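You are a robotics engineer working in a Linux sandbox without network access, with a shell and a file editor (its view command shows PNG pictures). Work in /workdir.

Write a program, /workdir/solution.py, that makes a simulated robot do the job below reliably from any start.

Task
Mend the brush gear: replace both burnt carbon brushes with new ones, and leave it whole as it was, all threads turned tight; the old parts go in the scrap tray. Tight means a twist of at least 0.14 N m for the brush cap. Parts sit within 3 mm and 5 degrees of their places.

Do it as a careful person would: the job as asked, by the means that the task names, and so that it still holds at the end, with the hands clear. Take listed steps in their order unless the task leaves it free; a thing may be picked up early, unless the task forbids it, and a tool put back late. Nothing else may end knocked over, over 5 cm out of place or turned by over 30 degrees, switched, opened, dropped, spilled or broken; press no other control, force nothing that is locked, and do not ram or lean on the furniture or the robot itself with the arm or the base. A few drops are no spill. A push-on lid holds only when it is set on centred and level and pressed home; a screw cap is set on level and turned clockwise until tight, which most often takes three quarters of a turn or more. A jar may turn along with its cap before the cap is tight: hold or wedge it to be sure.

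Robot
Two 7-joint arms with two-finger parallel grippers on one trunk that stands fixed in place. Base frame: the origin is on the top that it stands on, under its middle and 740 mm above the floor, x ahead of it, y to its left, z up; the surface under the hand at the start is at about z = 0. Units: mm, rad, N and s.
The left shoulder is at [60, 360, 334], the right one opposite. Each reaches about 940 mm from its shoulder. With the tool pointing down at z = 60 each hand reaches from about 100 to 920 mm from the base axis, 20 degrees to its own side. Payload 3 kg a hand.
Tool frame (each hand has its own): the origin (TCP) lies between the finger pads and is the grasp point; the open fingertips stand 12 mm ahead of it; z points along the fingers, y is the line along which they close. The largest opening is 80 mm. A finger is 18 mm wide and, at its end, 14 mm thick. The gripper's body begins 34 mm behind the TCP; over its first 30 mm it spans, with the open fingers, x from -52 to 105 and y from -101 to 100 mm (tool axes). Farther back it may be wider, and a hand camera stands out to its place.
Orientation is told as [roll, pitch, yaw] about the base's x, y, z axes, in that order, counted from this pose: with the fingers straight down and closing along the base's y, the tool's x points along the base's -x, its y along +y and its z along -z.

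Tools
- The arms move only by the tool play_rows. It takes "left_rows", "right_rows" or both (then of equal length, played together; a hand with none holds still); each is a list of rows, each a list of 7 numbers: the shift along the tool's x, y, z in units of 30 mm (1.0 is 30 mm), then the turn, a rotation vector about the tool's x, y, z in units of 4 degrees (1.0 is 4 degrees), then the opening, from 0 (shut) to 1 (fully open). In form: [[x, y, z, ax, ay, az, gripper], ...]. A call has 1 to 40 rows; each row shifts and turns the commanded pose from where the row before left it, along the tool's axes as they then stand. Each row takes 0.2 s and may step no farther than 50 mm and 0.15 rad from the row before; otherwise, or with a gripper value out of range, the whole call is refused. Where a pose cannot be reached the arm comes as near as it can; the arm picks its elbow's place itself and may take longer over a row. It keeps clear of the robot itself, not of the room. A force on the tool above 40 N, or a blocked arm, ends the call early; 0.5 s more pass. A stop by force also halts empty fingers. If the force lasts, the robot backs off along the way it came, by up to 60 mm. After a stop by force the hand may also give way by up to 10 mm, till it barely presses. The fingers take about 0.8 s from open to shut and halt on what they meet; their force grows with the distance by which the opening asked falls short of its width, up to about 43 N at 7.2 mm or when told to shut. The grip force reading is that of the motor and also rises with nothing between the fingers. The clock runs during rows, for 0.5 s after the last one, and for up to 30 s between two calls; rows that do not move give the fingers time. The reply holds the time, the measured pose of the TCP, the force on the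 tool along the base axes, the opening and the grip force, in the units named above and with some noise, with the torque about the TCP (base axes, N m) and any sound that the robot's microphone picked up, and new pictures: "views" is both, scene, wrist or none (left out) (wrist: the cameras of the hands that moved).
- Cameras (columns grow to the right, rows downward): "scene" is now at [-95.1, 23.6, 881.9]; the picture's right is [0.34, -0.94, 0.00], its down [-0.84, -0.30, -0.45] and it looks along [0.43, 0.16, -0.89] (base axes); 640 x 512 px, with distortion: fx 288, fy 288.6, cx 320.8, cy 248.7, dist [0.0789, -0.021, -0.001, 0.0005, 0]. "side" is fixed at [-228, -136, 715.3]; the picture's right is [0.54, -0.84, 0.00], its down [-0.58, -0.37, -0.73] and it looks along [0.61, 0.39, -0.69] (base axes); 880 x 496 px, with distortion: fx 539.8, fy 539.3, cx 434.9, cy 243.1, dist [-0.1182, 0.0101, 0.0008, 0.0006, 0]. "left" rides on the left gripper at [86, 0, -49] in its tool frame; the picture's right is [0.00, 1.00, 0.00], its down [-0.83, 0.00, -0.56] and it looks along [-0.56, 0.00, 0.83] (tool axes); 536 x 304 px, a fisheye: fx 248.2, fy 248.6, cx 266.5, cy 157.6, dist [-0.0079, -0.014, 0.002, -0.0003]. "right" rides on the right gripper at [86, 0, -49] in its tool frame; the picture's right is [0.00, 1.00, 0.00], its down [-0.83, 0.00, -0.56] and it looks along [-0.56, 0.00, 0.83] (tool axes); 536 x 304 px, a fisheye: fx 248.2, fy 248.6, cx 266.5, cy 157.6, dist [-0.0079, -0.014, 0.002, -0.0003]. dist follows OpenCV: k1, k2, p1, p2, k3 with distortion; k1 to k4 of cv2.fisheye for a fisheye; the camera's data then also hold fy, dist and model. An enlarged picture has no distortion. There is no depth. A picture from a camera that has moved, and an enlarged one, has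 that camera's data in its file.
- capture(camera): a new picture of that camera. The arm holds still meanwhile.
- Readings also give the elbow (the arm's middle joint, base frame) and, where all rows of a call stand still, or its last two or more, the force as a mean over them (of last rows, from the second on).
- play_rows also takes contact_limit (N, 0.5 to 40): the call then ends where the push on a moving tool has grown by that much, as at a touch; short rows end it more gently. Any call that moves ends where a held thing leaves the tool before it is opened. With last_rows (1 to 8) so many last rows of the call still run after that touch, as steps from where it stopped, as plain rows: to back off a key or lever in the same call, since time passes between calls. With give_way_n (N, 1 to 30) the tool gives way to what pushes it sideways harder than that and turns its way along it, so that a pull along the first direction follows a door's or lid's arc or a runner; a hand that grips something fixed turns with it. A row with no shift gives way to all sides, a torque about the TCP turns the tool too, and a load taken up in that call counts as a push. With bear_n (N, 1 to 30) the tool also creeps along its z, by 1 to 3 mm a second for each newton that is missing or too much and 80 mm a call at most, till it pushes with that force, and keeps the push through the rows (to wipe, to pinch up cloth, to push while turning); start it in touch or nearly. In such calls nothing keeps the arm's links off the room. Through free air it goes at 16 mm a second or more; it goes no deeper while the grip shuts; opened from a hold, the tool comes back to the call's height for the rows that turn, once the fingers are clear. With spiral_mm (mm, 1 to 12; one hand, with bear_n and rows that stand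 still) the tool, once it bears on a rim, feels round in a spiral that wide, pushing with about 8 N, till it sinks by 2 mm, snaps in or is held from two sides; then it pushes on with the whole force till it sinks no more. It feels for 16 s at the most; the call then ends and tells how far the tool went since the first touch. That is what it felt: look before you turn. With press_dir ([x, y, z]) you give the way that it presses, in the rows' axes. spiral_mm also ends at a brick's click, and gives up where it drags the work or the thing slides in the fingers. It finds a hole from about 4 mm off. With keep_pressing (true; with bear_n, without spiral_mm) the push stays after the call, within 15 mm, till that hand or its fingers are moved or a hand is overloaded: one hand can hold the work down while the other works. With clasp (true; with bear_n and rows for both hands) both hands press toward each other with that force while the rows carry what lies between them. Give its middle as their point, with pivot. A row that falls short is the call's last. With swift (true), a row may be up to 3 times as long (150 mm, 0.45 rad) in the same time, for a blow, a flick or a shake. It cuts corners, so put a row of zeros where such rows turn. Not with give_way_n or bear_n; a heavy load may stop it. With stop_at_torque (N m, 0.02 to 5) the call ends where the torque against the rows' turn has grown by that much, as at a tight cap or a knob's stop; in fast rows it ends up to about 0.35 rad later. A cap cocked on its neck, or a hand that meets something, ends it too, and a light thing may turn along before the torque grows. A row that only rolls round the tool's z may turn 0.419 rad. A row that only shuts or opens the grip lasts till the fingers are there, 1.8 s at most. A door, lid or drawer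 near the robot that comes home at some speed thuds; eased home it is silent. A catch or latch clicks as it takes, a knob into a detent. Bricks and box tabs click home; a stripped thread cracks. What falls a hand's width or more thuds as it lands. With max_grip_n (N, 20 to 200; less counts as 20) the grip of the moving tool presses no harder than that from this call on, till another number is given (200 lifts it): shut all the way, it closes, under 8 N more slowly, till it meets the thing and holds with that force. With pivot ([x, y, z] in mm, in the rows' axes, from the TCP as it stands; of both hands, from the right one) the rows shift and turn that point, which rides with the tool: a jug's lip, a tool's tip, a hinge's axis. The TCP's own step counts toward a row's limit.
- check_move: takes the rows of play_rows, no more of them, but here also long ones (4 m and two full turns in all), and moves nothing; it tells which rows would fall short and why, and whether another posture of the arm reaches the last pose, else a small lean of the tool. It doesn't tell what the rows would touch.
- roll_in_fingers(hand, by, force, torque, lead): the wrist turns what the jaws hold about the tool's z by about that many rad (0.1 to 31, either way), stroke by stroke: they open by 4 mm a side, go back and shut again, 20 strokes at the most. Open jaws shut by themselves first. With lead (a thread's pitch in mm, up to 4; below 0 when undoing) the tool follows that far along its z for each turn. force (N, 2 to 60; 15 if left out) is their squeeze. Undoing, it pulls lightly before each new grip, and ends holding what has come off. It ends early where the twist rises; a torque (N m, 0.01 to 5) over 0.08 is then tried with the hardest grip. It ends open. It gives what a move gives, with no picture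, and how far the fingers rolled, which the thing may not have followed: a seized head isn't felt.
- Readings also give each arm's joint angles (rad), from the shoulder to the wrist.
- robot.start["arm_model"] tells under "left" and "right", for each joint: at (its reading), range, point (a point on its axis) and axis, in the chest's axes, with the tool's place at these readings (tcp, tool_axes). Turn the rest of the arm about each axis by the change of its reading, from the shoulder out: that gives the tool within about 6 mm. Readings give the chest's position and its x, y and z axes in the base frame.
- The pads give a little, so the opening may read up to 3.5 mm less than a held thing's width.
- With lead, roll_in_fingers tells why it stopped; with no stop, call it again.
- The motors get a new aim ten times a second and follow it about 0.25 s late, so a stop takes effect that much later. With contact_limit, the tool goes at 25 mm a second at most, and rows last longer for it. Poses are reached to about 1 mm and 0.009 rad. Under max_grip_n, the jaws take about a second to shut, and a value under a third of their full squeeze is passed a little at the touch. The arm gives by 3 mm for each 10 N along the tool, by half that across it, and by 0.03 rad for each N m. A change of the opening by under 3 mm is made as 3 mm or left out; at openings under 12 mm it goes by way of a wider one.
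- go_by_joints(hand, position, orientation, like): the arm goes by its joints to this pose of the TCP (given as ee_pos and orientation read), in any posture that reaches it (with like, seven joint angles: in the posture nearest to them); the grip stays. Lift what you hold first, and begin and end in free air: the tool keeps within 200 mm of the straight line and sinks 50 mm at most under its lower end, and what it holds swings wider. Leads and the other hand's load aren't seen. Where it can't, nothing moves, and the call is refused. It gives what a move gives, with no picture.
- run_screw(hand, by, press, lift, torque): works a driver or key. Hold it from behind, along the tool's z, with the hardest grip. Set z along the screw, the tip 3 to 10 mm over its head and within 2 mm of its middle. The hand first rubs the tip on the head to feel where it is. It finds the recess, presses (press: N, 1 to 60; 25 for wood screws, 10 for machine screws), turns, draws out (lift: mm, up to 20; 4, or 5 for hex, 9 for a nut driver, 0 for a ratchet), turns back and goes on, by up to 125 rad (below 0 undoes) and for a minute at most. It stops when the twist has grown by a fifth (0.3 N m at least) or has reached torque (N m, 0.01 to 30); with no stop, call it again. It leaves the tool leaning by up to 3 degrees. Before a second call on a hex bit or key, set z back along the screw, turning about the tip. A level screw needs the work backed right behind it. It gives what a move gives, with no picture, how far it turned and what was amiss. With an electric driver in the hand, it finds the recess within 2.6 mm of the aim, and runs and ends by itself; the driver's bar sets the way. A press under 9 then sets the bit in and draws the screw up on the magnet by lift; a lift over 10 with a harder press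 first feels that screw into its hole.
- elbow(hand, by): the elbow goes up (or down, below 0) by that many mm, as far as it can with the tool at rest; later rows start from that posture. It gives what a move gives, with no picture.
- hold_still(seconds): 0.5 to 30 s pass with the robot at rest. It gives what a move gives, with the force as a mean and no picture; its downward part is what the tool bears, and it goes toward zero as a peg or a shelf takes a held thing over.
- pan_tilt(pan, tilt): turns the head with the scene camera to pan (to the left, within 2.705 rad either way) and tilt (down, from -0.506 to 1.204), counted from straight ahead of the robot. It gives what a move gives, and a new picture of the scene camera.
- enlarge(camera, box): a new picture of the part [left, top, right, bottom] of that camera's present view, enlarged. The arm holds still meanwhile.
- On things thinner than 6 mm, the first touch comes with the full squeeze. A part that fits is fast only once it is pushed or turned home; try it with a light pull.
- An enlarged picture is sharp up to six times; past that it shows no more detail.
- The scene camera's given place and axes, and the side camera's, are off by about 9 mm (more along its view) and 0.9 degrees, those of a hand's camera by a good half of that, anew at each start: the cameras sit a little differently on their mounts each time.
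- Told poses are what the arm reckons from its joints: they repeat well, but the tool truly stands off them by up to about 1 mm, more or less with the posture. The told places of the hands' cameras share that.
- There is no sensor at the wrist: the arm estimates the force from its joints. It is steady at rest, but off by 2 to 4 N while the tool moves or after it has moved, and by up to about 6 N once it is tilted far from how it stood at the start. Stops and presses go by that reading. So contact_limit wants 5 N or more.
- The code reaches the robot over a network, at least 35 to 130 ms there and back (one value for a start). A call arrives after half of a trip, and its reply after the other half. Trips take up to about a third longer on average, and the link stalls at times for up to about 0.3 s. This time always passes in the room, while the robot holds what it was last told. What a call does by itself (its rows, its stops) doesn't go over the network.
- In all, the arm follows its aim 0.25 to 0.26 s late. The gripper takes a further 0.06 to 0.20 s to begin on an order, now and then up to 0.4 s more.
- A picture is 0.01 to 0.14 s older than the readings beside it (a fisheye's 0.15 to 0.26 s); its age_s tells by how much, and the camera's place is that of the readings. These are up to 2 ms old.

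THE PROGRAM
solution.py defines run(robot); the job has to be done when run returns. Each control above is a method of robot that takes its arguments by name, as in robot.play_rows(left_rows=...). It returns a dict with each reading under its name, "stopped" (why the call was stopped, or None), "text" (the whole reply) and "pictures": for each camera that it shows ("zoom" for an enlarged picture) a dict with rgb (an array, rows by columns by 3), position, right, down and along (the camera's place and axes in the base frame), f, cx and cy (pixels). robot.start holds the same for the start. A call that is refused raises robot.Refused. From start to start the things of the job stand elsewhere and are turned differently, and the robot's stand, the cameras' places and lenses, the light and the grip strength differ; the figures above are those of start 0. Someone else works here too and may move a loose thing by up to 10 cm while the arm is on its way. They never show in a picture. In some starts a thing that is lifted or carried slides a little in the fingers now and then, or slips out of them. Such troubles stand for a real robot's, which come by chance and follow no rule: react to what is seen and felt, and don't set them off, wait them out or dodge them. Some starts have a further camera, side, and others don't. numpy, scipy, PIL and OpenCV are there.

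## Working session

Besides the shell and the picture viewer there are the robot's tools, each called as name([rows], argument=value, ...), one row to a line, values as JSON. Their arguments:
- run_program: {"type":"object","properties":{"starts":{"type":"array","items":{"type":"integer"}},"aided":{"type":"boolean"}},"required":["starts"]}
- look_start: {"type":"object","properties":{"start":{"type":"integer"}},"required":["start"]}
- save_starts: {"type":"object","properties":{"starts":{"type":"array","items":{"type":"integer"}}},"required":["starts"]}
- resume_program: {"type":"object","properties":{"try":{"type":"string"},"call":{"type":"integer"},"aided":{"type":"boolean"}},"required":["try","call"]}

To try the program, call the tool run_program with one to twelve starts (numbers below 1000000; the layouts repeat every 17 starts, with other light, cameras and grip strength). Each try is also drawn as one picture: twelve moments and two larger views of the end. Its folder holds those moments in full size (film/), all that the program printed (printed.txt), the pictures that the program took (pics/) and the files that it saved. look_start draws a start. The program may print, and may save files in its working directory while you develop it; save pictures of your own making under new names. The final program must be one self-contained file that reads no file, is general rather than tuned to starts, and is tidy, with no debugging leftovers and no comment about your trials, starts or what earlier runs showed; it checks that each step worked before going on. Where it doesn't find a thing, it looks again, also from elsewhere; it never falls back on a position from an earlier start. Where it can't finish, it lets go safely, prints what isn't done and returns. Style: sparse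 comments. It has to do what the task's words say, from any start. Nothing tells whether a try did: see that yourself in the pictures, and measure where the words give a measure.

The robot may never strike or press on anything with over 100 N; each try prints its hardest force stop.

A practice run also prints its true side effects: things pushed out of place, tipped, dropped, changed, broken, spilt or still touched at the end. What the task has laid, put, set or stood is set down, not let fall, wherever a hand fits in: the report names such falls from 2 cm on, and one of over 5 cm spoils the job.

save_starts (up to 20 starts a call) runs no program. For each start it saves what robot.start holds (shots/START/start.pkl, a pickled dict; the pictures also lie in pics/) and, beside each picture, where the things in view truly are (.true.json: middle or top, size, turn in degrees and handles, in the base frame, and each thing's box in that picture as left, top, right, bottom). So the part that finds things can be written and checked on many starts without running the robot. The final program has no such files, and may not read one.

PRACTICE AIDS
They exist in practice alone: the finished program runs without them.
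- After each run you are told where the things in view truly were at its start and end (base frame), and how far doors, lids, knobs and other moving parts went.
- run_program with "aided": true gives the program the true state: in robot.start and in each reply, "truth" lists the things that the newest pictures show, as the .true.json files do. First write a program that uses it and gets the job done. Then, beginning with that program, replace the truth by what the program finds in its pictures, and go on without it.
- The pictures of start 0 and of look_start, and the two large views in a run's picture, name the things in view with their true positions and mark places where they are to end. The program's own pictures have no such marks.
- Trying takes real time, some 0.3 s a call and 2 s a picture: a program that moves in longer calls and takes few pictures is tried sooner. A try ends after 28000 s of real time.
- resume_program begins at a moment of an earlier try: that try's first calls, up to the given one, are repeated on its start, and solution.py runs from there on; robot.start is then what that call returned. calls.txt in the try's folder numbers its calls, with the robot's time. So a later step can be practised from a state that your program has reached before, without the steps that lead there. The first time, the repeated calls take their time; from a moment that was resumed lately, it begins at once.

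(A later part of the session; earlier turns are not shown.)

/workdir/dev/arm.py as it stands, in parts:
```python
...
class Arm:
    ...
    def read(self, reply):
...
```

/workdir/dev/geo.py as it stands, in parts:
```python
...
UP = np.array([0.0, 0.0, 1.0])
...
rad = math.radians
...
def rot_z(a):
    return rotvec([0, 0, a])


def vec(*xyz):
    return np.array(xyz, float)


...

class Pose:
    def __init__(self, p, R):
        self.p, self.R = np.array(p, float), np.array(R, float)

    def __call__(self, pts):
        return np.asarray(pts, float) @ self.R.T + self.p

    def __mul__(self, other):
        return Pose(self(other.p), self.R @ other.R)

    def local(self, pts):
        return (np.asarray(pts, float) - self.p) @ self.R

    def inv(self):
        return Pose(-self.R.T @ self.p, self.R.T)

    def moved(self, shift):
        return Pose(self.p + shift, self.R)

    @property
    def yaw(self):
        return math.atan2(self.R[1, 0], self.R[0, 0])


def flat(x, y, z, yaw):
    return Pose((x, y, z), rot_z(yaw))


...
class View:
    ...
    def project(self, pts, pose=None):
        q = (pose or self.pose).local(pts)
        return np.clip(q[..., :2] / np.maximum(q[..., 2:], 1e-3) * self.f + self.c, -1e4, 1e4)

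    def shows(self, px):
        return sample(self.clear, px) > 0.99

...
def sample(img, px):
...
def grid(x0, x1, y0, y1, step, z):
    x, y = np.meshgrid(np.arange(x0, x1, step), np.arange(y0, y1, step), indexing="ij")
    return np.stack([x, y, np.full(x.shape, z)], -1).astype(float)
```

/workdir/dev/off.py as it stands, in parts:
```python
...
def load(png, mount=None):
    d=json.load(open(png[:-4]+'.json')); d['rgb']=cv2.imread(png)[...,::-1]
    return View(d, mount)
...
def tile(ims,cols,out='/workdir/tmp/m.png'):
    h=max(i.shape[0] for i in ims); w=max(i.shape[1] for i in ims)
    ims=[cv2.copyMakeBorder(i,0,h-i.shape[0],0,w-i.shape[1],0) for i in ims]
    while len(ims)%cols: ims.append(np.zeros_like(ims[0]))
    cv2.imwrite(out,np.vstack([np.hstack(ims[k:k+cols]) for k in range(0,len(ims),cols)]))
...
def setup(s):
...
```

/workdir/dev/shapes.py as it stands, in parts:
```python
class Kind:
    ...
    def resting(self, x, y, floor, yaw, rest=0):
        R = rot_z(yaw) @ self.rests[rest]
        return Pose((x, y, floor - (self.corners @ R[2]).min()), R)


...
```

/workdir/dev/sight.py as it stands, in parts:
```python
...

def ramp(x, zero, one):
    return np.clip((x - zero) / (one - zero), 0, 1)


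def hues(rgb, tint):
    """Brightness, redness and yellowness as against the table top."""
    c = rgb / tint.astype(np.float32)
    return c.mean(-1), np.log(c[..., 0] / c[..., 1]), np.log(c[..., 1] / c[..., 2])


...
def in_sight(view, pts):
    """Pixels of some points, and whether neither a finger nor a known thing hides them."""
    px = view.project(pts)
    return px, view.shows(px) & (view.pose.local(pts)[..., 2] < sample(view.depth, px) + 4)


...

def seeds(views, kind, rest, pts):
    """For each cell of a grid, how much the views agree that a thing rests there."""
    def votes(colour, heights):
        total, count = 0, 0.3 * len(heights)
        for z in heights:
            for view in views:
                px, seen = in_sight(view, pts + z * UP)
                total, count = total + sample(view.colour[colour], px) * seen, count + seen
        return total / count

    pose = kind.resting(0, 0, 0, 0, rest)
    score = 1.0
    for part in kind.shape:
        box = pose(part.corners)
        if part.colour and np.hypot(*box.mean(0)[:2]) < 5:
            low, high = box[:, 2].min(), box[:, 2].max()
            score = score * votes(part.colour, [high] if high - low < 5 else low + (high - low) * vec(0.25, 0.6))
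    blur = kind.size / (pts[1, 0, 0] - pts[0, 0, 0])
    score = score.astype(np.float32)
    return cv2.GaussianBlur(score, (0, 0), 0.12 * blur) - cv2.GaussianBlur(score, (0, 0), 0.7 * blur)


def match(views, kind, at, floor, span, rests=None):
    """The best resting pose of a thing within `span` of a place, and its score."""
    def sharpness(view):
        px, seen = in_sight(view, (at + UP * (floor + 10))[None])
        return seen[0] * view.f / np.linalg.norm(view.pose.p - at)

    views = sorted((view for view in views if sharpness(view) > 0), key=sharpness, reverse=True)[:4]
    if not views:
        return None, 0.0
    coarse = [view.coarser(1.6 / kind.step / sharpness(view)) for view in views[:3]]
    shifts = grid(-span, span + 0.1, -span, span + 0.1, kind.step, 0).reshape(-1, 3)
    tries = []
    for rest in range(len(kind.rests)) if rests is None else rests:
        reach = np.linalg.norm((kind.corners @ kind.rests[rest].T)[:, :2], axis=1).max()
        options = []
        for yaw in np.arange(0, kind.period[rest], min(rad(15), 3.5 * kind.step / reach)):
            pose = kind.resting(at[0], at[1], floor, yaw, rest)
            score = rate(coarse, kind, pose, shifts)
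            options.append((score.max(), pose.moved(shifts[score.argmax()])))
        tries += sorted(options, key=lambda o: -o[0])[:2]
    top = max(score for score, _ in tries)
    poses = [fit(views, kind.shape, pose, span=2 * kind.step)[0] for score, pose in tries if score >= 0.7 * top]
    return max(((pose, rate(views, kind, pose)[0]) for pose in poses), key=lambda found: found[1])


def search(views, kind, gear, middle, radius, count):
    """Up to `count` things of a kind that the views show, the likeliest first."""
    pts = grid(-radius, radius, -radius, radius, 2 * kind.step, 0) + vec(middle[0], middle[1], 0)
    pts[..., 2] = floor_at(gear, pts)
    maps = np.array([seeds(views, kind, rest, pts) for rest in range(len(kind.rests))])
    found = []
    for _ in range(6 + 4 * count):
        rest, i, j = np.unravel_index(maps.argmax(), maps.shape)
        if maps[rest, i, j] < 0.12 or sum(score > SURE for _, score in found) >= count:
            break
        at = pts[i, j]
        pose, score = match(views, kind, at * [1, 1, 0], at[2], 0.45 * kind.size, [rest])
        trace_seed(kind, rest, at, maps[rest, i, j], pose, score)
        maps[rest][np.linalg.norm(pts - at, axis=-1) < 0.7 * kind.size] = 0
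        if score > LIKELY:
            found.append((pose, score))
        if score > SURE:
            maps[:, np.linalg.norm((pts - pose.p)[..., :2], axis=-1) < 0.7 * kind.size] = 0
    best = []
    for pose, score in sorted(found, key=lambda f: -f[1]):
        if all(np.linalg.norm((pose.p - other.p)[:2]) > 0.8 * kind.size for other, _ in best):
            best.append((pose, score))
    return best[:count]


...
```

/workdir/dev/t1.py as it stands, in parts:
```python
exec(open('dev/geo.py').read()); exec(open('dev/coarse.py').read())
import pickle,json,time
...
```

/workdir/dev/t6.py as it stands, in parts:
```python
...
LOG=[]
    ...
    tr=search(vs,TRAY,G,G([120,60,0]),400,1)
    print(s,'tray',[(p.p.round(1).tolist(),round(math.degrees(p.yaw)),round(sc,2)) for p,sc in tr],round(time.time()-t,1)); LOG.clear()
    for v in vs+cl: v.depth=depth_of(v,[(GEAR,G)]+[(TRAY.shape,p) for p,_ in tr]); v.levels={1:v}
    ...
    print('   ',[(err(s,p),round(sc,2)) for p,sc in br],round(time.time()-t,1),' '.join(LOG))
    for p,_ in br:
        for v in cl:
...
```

View /workdir/tmp/m.png

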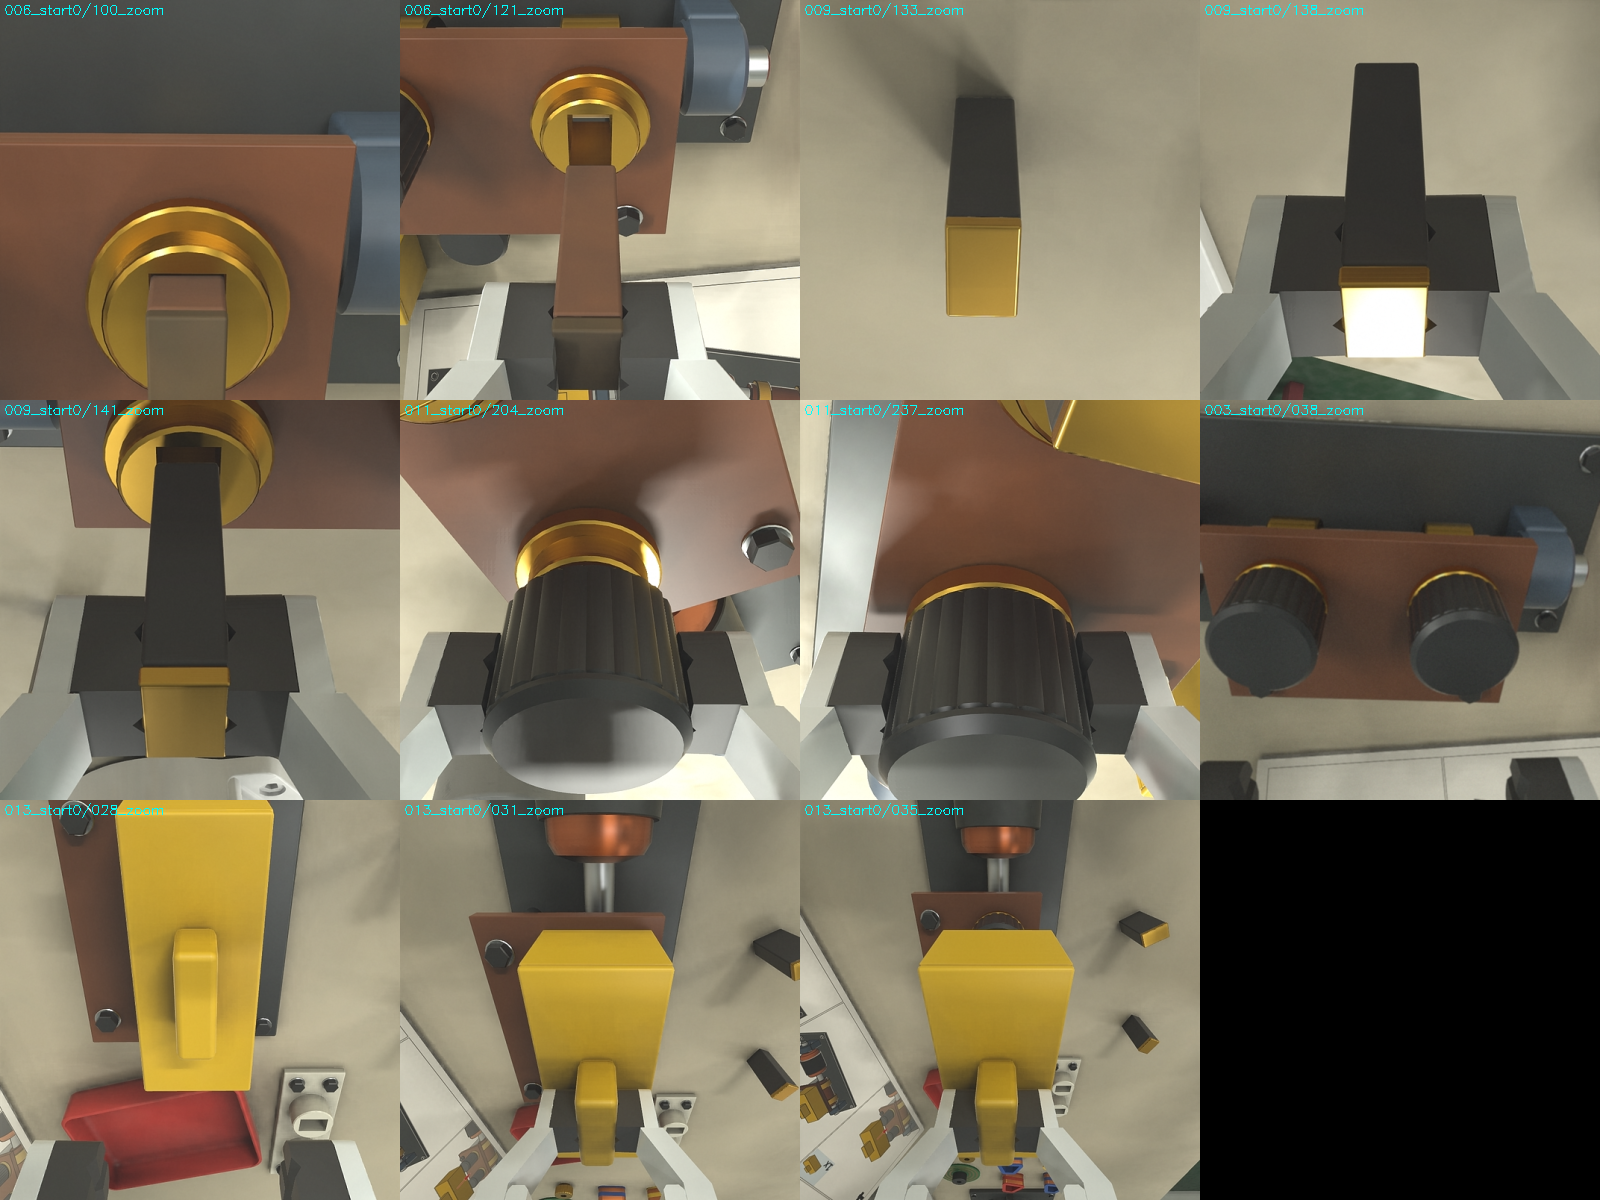

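```bash
cd /workdir; python - <<'E'
import re
s=open('dev/sight.py').read()
a=s.index('def seeds('); b=s.index('def match(')
s=s[:a]+'''def seeds(views, kind, rest, pts, step):
    """For each cell of a grid, how much the views agree that a thing rests there."""
    def votes(colour, heights):
        total, count = 0, 0.3 * len(heights)
        for z in heights:
            for view in views:
                px, seen = in_sight(view, pts + z * UP)
                total, count = total + sample(view.colour[colour], px) * seen, count + seen
        return total / count

    pose = kind.resting(0, 0, 0, 0, rest)
    score, half, colours = 1.0, np.zeros(2), set()
    for part in kind.shape:
        box = pose(part.corners)
        if part.colour and np.hypot(*box.mean(0)[:2]) < 5:
            low, high = box[:, 2].min(), box[:, 2].max()
            score = score * votes(part.colour, [high] if high - low < 5 else low + (high - low) * vec(0.3, 0.8))
            half, colours = np.maximum(half, np.ptp(box, axis=0)[:2] / 2), colours | {part.colour}
    if colours == {"dark"}:
        score = score * (pts[..., 2] == 0)
    return stamp(score, step, half, np.arange(0, math.pi, rad(15)))[0]


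'''+s[b:]
s=s.replace("seeds(views, kind, rest, pts) for rest","seeds(views, kind, rest, pts, 2 * kind.step) for rest")
open('dev/sight.py','w').write(s)
open('dev/coarse.py','w').write('''

def stamp(votes, step, half, turns):
    """How well a rectangle covers the votes round each cell of a grid at its best turn, and that turn."""
    gap = max(step, 0.35 * min(half))
    count = math.ceil((np.hypot(*half) + 4 * gap) / step)
    cells = grid(-count, count + 1, -count, count + 1, 1, 0) * step
    scores = []
    for a in turns:
        out = (np.abs(cells @ rot_z(a))[..., :2] - half).max(-1)
        core, ring = out < 0, (out > gap) & (out < 3.5 * gap)
        scores.append(cv2.filter2D(votes.astype(np.float32), -1, core / core.sum() - ring / ring.sum()))
    return np.max(scores, 0), turns[np.argmax(scores, 0)]


def yellowness(rgb):
    r, g, b = np.moveaxis(rgb, -1, 0)
    return ramp(np.log(g / b), 0.45, 0.75) * ramp(np.log(r / g), 0.55, 0.4) * (r > 0.9 * g)


def spot_gear(view, near=None):
    """Rough pose of the gear from its yellow guard: x points away from the rotor."""
    if near is None:
        pts, turns = grid(0, 900, -500, 700, 4, 112), np.arange(0, math.pi, rad(5))
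    else:
        pts, turns = grid(-140, 141, -140, 141, 4, 105) + near.p, near.yaw + np.radians(np.arange(-8, 9, 2))
    px = view.project(pts)
    score, yaw = stamp(sample(yellowness(view.soft), px) * view.shows(px), 4, (58, 24), turns)
    best = np.unravel_index(score.argmax(), score.shape)
    if score[best] < 0.55:
        return None
    poses = [flat(*pts[best][:2], 0, yaw[best] + turn) for turn in ((0, math.pi) if near is None else (0,))]
    rotor = grid(-200, -120, -40, 41, 8, 10)
    return min(poses, key=lambda g: np.median(sample(view.soft.mean(-1), view.project(g(rotor)))))
''')
s=open('dev/sight.py').read()
s=s.replace('''def ramp(x, zero, one):
    return np.clip((x - zero) / (one - zero), 0, 1)


''','')
open('dev/sight.py','w').write(s)
s=open('dev/geo.py').read()
s=s.replace('''class Pose:''','''def ramp(x, zero, one):
    return np.clip((x - zero) / (one - zero), 0, 1)


class Pose:''')
open('dev/geo.py','w').write(s)
s=open('dev/t6.py').read()
s=s.replace("round(time.time()-t,1)); LOG.clear()","round(time.time()-t,1),' '.join(LOG)); LOG.clear()")
s=s[:s.index("    for p,_ in br:")]
open('dev/t6.py','w').write(s)
E
time python dev/t6.py 0.5
```

```text
35 tray [] 0.4 0@503,226:0.19>0.09
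    [(([-1.6, -0.6, 0.0], 0.5), np.float64(0.73)), (([-0.2, -0.7, 0.0], -2.8), np.float64(0.57))] 2.0 0@230,423:0.68>0.73 2@389,72:0.65>0.11 2@374,57:0.60>0.09 1@392,69:0.60>0.08 2@359,42:0.57>0.08 0@341,291:0.57>0.57
36 tray [] 1.6 0@521,258:0.27>0.19 0@481,210:0.16>0.12 0@545,314:0.13>0.12 0@545,202:0.13>0.09 0@457,266:0.12>0.08
    [(([1.4, -0.7, 0.0], -0.7), np.float64(0.73)), (([1.8, -0.6, 0.0], -0.8), np.float64(0.65))] 4.1 2@390,71:0.62>0.10 2@375,56:0.60>0.11 1@387,434:0.59>0.12 0@387,425:0.58>0.73 2@360,41:0.55>0.08 2@345,26:0.52>0.10 1@393,68:0.51>0.09 1@525,-169:0.50>0.31 2@405,86:0.49>0.09 2@330,11:0.47>0.11 1@705,590:0.45>0.03 1@378,53:0.45>0.05 2@630,542:0.43>0.05 0@261,170:0.40>0.65
37 tray [([370.7, 123.2, 0.0], 135, np.float64(0.31))] 2.0 0@382,120:0.47>0.31 0@438,96:0.24>0.12 0@358,64:0.21>0.15 0@326,144:0.21>0.21 0@430,160:0.18>0.15 0@374,184:0.17>0.21
    [(([1.0, 0.0, 0.0], -0.1), np.float64(0.79)), (([1.1, -0.7, 0.0], -0.3), np.float64(0.55))] 2.8 2@287,-31:0.64>0.12 2@272,-46:0.59>0.08 0@95,56:0.52>0.79 2@257,-61:0.51>0.09 2@302,-16:0.48>0.10 2@242,-76:0.47>0.08 1@290,-34:0.45>0.08 1@599,485:0.42>0.03 0@191,80:0.41>0.55
41 tray [] 1.5 0@477,136:0.26>0.12 0@453,80:0.15>0.05 0@525,96:0.14>0.06 0@421,160:0.14>0.15
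    [(([0.3, 1.5, 0.0], 1.3), np.float64(0.73)), (([1.3, 1.0, 0.0], 0.4), np.float64(0.62))] 0.9 0@163,182:0.57>0.73 0@529,236:0.57>0.62
42 tray [] 1.3 0@517,215:0.35>0.18 0@493,159:0.23>0.15 0@557,167:0.19>0.15 0@453,207:0.17>0.08
    [(([1.3, 0.1, 0.0], 1.6), np.float64(0.79)), (([0.5, 0.1, 0.0], 1.1), np.float64(0.62))] 3.6 2@355,37:0.68>0.12 2@340,22:0.62>0.08 2@325,7:0.60>0.11 0@160,148:0.59>0.79 1@358,34:0.58>0.08 2@295,-23:0.58>0.09 2@310,-8:0.57>0.11 2@397,79:0.51>0.18 1@343,19:0.47>0.04 0@394,88:0.47>0.62
44 tray [] 1.6 0@468,213:0.33>0.21 0@420,173:0.22>0.13 0@492,157:0.18>0.10 0@412,237:0.16>0.07 0@524,237:0.13>0.18
    [(([-0.2, -2.5, 0.0], -0.8), np.float64(0.76)), (([-0.0, -2.6, 0.0], -0.1), np.float64(0.68))] 1.8 2@354,34:0.66>0.15 2@339,19:0.62>0.05 1@357,31:0.58>0.08 0@216,244:0.58>0.76 2@324,4:0.56>0.09 0@276,217:0.51>0.68
45 tray [] 1.6 0@499,182:0.36>0.17 0@475,126:0.22>0.13 0@539,134:0.18>0.11 0@435,174:0.15>0.09 0@539,230:0.14>0.16
    [(([-0.6, -0.9, -0.0], 2.2), np.float64(0.71)), (([-1.0, -0.8, 0.0], -2.5), np.float64(0.6))] 3.1 2@350,33:0.67>0.13 2@335,18:0.63>0.08 0@458,363:0.60>0.60 2@320,3:0.58>0.09 2@305,-12:0.54>0.09 2@365,48:0.51>0.08 1@356,33:0.51>0.08 2@290,-27:0.50>0.09 1@230,168:0.45>0.10 0@233,165:0.45>0.71
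46 tray [] 1.3 0@493,208:0.25>0.17 0@445,168:0.18>0.14 0@501,144:0.14>0.10 0@437,232:0.14>0.11
    [(([1.0, 2.3, 0.0], 1.0), np.float64(0.66)), (([94.0, -314.1, 0.0], ('lying', [-0.1, 0.99, 0.0])), np.float64(0.32))] 4.4 2@357,41:0.63>0.11 1@405,155:0.61>0.21 2@342,26:0.55>0.09 2@297,251:0.53>0.10 2@420,161:0.51>0.07 1@360,38:0.51>0.09 0@297,248:0.51>0.66 1@423,161:0.49>0.07 2@372,56:0.48>0.09 2@327,11:0.46>0.08 2@408,146:0.45>0.09 1@669,557:0.44>0.03 2@312,-4:0.43>0.09 1@504,-169:0.41>0.32
47 tray [] 1.6 0@478,207:0.32>0.22 0@422,183:0.21>0.16 0@470,143:0.16>0.11 0@534,231:0.13>0.14 0@430,247:0.12>0.21
    [(([1.5, -0.7, -0.0], 3.0), np.float64(0.75)), (([1.0, -0.2, -0.0], -4.1), np.float64(0.7))] 2.4 2@355,36:0.66>0.13 0@328,309:0.65>0.75 2@340,21:0.61>0.07 2@433,432:0.58>0.11 2@370,51:0.53>0.09 1@358,33:0.53>0.09 0@430,426:0.53>0.70
48 tray [([503.6, 252.1, 0.0], 51, np.float64(0.29))] 2.1 0@507,239:0.45>0.27 0@467,191:0.29>0.22 0@547,287:0.20>0.28 0@531,183:0.19>0.15 0@443,247:0.19>0.16 0@483,295:0.15>0.29
    [(([-0.6, 0.8, 0.0], -2.5), np.float64(0.77)), (([-1.7, 1.5, 0.0], ('lying', [0.14, 0.99, 0.0])), np.float64(0.48))] 5.0 1@400,199:0.73>0.48 2@352,37:0.64>0.08 1@355,34:0.56>0.09 2@394,196:0.55>0.17 2@337,22:0.55>0.10 2@367,52:0.54>0.10 1@163,133:0.52>0.06 2@169,133:0.51>0.09 0@163,130:0.48>0.77 2@322,7:0.45>0.12 1@370,49:0.43>0.04 2@391,76:0.43>0.11 2@592,508:0.43>0.14 1@667,556:0.43>0.04
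49 tray [([490.1, 195.8, 0.0], 33, np.float64(0.27))] 1.6 0@499,193:0.42>0.27 0@451,153:0.26>0.23 0@443,217:0.20>0.12 0@507,129:0.20>0.10 0@555,217:0.17>0.18
    [(([-0.2, 2.2, 0.0], -0.1), np.float64(0.77)), (([-0.8, 1.8, 0.0], 1.8), np.float64(0.73))] 2.1 2@353,38:0.64>0.07 2@338,23:0.57>0.08 1@356,35:0.57>0.08 0@242,257:0.55>0.73 2@323,8:0.51>0.10 0@380,-22:0.49>0.77
50 tray [] 1.9 0@498,159:0.42>0.21 0@474,103:0.24>0.12 0@538,207:0.19>0.18 0@434,151:0.17>0.09 0@538,111:0.17>0.11 0@474,215:0.15>0.18
    [(([-1.4, -0.0, 0.0], -0.5), np.float64(0.78)), (([-1.0, 0.5, 0.0], -0.4), np.float64(0.55))] 3.9 2@352,37:0.67>0.13 2@337,22:0.57>0.08 1@355,34:0.57>0.08 2@367,52:0.55>0.10 1@148,133:0.50>0.11 2@151,133:0.49>0.11 1@322,-14:0.47>0.08 0@154,130:0.46>0.78 2@595,514:0.45>0.06 2@322,7:0.43>0.20 0@325,-23:0.43>0.55
real	1m14.512s
user	1m12.046s
sys	0m2.480s
```

```bash
cd /workdir; cat > dev/t7.py <<'E'
exec(open('/workdir/dev/off.py').read())
ims=[]
for s in (35,46,48):
    vs,cl,G=setup(s)
    for k in (0,7):
        v=vs[k]
        ims+= [cv2.resize(np.ascontiguousarray(v.pic['rgb'][...,::-1]),(400,400)), cv2.resize((np.dstack([v.colour['dark'],v.colour['brass'],v.colour['red']])*255).astype(np.uint8),(400,400))]
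    l,a,b=hues(vs[7].soft,vs[7].tint)
    m=a>0.35
    print(s,vs[7].tint,np.percentile(a[m],[10,30,50,70,90]),np.percentile(b[m],[10,50,90]),np.percentile(l[m],[10,50,90]))
tile(ims,4)
E
python dev/t7.py
```

```text
35 [118.29 103.91  84.33] [0.48 0.57 0.62 0.66 0.71] [-0.16 -0.13 -0.1 ] [0.48 0.61 0.68]
46 [94.48 89.7  72.98] [0.47 0.54 0.6  0.66 0.71] [-0.15 -0.12 -0.1 ] [0.51 0.62 0.68]
48 [126.8  114.74  87.43] [0.56 0.67 0.72 0.77 0.81] [-0.16 -0.13 -0.1 ] [0.46 0.56 0.61]
```

View /workdir/tmp/m.png

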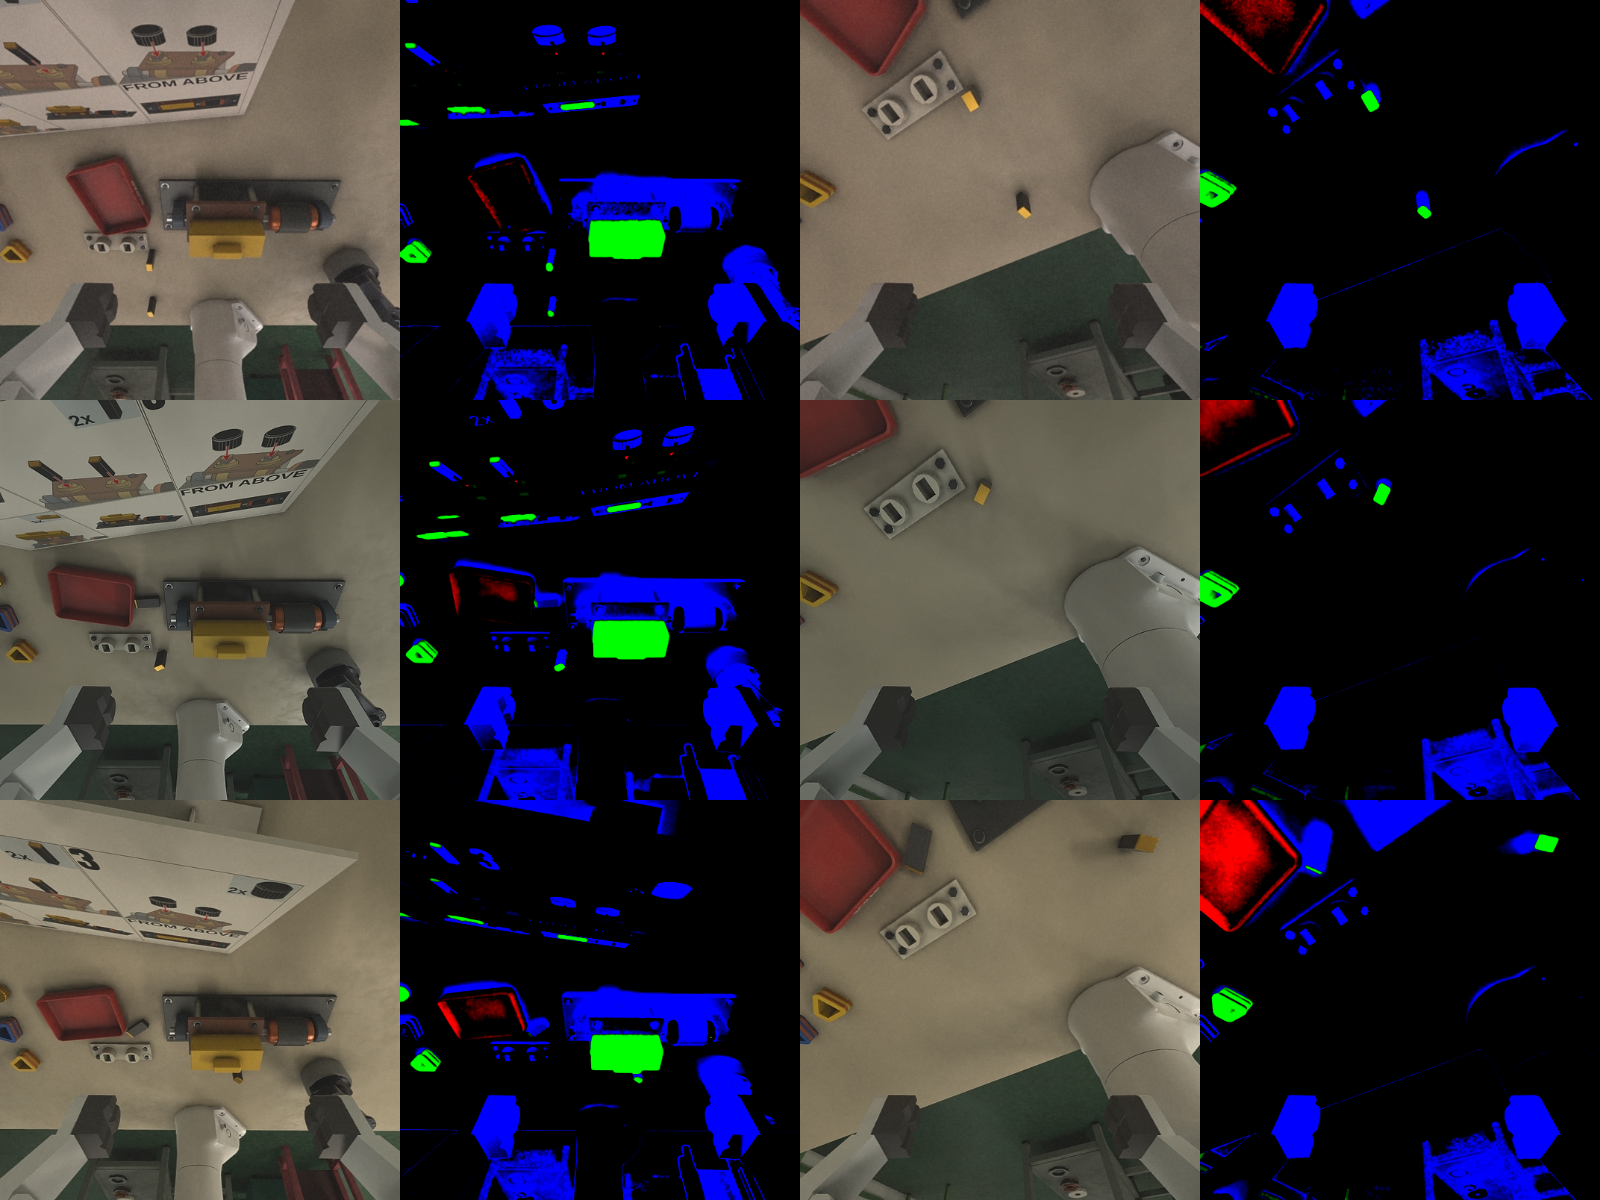

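```bash
cd /workdir; cat dev/e10.py; ls runs; cut -c1-260 runs/011_start0/printed.txt | head -70
```

```text
def run(robot):
    global QUIET
    QUIET=True
    L = Arm(robot, 'left'); A = Arm(robot, 'right')
    G = spot_gear(View(robot.start['pictures']['scene']))
    L.go([200, 760, 400], down(D(70)), step=50)
    v=View(robot.start['pictures']['scene'])
    px=v.project(np.array([[80,-100,0],[80,480,0],[560,480,0],[560,100,0],[400,-100,0.]]))
    box=[int(max(0,px[:,0].min())),int(max(0,px[:,1].min())),int(px[:,0].max()),int(px[:,1].max())]
    robot.enlarge(camera='scene', box=box)
    A.go([A.p[0]-60,A.p[1]+30,max(A.p[2],340)])
    def shot(u,vv,z,yaw,pitch=0):
        R=down(G.yaw+D(yaw),D(pitch))
        while True:
            dy=G.yaw+D(yaw)-shot.y
            if abs(dy)<2.5: break
            shot.y+=math.copysign(1.5,dy); A.go(A.cp,down(shot.y))
        shot.y=G.yaw+D(yaw)
        A.play(A.rows([(G([u,vv,z]),R)],45,.145)+[[0,0,0,0,0,0,1]],views='wrist')
        print(u,vv,z,yaw,pitch,(A.p-A.cp).round(1),A.q.round(2))
    shot.y=0
    shot(0,0,330,-70)
    shot(30,-20,215,-70)
    shot(20,0,215,0)
    shot(-30,20,215,90)
    shot(-10,0,215,180)
    shot(0,150,340,170)
    shot(0,150,340,90)
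    shot(150,150,340,60)
    shot(150,100,340,-20)
002_start0
003_start0
004_start0
005_start0
006_start0
007_start13
007_start30
008_start0
008_start17
009_start0
010_start0
011_start0
012_start17
012_start18
012_start19
012_start20
012_start21
012_start24
012_start25
012_start28
012_start29
012_start31
012_start32
012_start33
013_start0
013_start1
013_start12
013_start14
013_start15
013_start16
013_start3
013_start8
014_start35
014_start36
014_start37
014_start41
014_start42
014_start44
014_start45
014_start46
014_start47
014_start48
014_start49
014_start50
un t 197.9 yaw -119.7 tz -0.06 f [-1.1  1.1  0.5] p [264.9  39.3 101.1] w 36.8 []
un t 206.2 yaw -119.3 tz -0.09 f [-2.6  0.7  1.7] p [264.9  39.1 103. ] w 36.8 []
un t 215.8 yaw -119.7 tz 0.11 f [ 1.8 -1.5  1.2] p [264.6  39.  103.8] w 37.1 []
un t 225.1 yaw -119.5 tz -0.11 f [-1.8 -0.7 -0.3] p [265.1  39.  105. ] w 37.1 []
pull t 226.0 yaw -119.7 tz -0.18 f [ 0.2 -0.1 -0.6] p [264.9  39.1 108.5] w 37.1 []
up t 227.2 yaw -119.8 tz -0.07 f [-0.4  1.1 -0.9] p [265.   38.9 138.6] w 37.1 []
near t 229.5 yaw -160.0 tz -0.07 f [0.3 0.4 2.1] p [266.4  39.2 114. ] w 37.1 []
    brush cap [348.0, -37.0, 14.0] [38.0, 38.0, 28.0] 56.0 0
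    brush cap [267.0, 39.0, 109.0] [38.0, 38.0, 28.0] -174.0 0
bear t 231.9 yaw -160.0 tz -0.03 f [0.5 1.9 1.2] p [266.6  39.3 107.5] w 37.1 []
    brush cap [348.0, -37.0, 14.0] [38.0, 38.0, 28.0] 56.0 0
    brush cap [267.0, 39.0, 103.0] [38.0, 38.0, 28.0] -174.0 0
back t 233.5 yaw -119.8 tz 0.16 f [1.5 3.  7.2] p [266.1  40.5 107. ] w 37.1 []
on t 235.8 yaw 104.8 tz -0.07 f [-4.9 -4.3  4.4] p [265.5  38.2 105.9] w 37.1 []
on t 238.2 yaw -30.2 tz -0.04 f [-5.6  1.9  4.1] p [264.2  39.6 105.9] w 37.1 []
on t 246.8 yaw 104.9 tz -0.05 f [-4.2 -5.9  6. ] p [265.3  38.3 103.6] w 37.1 []
on t 249.1 yaw -29.9 tz -0.2 f [-6.5 -1.5  5.3] p [263.9  39.4 102.9] w 37.1 []
on t 257.5 yaw 105.2 tz 0.03 f [-3.7 -1.9  5.2] p [265.1  38.3 101.4] w 37.1 []
on t 259.9 yaw -30.0 tz -0.02 f [-4.8  0.6  2.6] p [264.4  39.4 100.7] w 37.1 []
on t 268.5 yaw 105.0 tz -0.17 f [-4.3 -0.3  4.8] p [265.2  38.4  98.3] w 37.1 []
on t 271.6 yaw -29.8 tz 0.07 f [-7.4  2.5  3.4] p [264.1  39.4  97.6] w 37.1 []
on t 280.5 yaw 104.6 tz 0.03 f [-2.8 -6.1  4.6] p [265.1  37.9  96.3] w 37.1 []
on t 282.8 yaw -30.1 tz 0.05 f [-6.7  1.4  4. ] p [263.8  39.7  95.5] w 37.1 []
    brush cap [348.0, -37.0, 14.0] [38.0, 38.0, 28.0] 56.0 0
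    brush cap [265.0, 39.0, 94.0] [38.0, 38.0, 28.0] -45.0 0
```

```bash
cd /workdir; cut -c1-330 runs/009_start0/printed.txt | tail -32; python - <<'E'
import pickle,glob
d=pickle.load(open(sorted(glob.glob('/workdir/shots/0/start.pkl'))[0],'rb'))
print(d.keys()); print(d['arm_model']['right']['range'])
import json
t=json.load(open(glob.glob('/workdir/shots/0/pics/*side*.true.json')[0]))
for x in (t if isinstance(t,list) else t.values()): print(str(x)[:260])
E
```

```text
go t 137.8 p [455.5 192.7  48.2] err [-0.5  0.7  1.2] [-0.002 -0.005  0.006] f [1.7 1.9 1.6] w 11.8 []
grip t 148.1 p [179.3 134.1  41.3] err [ 0.3  0.1 -0.7] [-0.001 -0.003  0.007] f [0.9 1.5 1.2] w 11.8 []
go t 150.9 p [314.6  88.6 139.5] err [ 0.1  0.2 -0.5] [0.    0.    0.007] f [-0.2  1.7 -1.3] w 11.8 []
go t 151.8 p [314.6  88.5 132.4] err [ 0.1  0.1 -0.6] [0.    0.    0.007] f [ 0.9  0.7 -1.7] w 11.8 []
    new carbon brush [314.0, 89.0, 114.0] [12.0, 20.0, 46.0] -134.0 0
    new carbon brush [239.0, 246.0, 23.0] [12.0, 20.0, 46.0] 113.0 0
spiral t 159.8 p [314.6  87.5 100.3] err [  0.1  -0.9 -32.7] [ 0.007 -0.003  0.002] f [ 1.7  3.2 -0.7] w 11.8 ['the right tool went since the first touch: [-0.1, -0.9, 0.1]', 'stopped in row 2 (right hand): it sank and bears again, or is held from two sides; the commanded pose is now the measured one']
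    new carbon brush [315.0, 88.0, 82.0] [12.0, 20.0, 46.0] -135.0 1
    new carbon brush [239.0, 246.0, 23.0] [12.0, 20.0, 46.0] 113.0 0
dict_keys(['stopped', 'text', 'time', 'left_ee_pos', 'left_orientation', 'left_force', 'left_wrist_torque', 'left_width', 'left_gripper_force', 'left_joint angles', 'left_elbow', 'right_ee_pos', 'right_orientation', 'right_force', 'right_wrist_torque', 'right_width', 'right_gripper_force', 'right_joint angles', 'right_elbow', 'chest position', 'chest axes', 'head pan, tilt', 'pictures', 'arm_model'])
[[-2.86234, 2.86234], [-1.72788, 1.72788], [-2.86234, 2.86234], [0.10472, 3.03687], [-2.86234, 2.86234], [-0.57596, 3.12414], [-3.64774, 2.07694]]
0.0
[{'name': 'new carbon brush', 'centre': [179.0, 134.0, 23.0], 'size': [12.0, 20.0, 46.0], 'yaw': -106.0, 'tilt': 0, 'foot_top_z': [0.0, 46.0], 'box': [427, 338, 442, 366]}, {'name': 'new carbon brush', 'centre': [239.0, 246.0, 23.0], 'size': [12.0, 20.0, 46.0]
```

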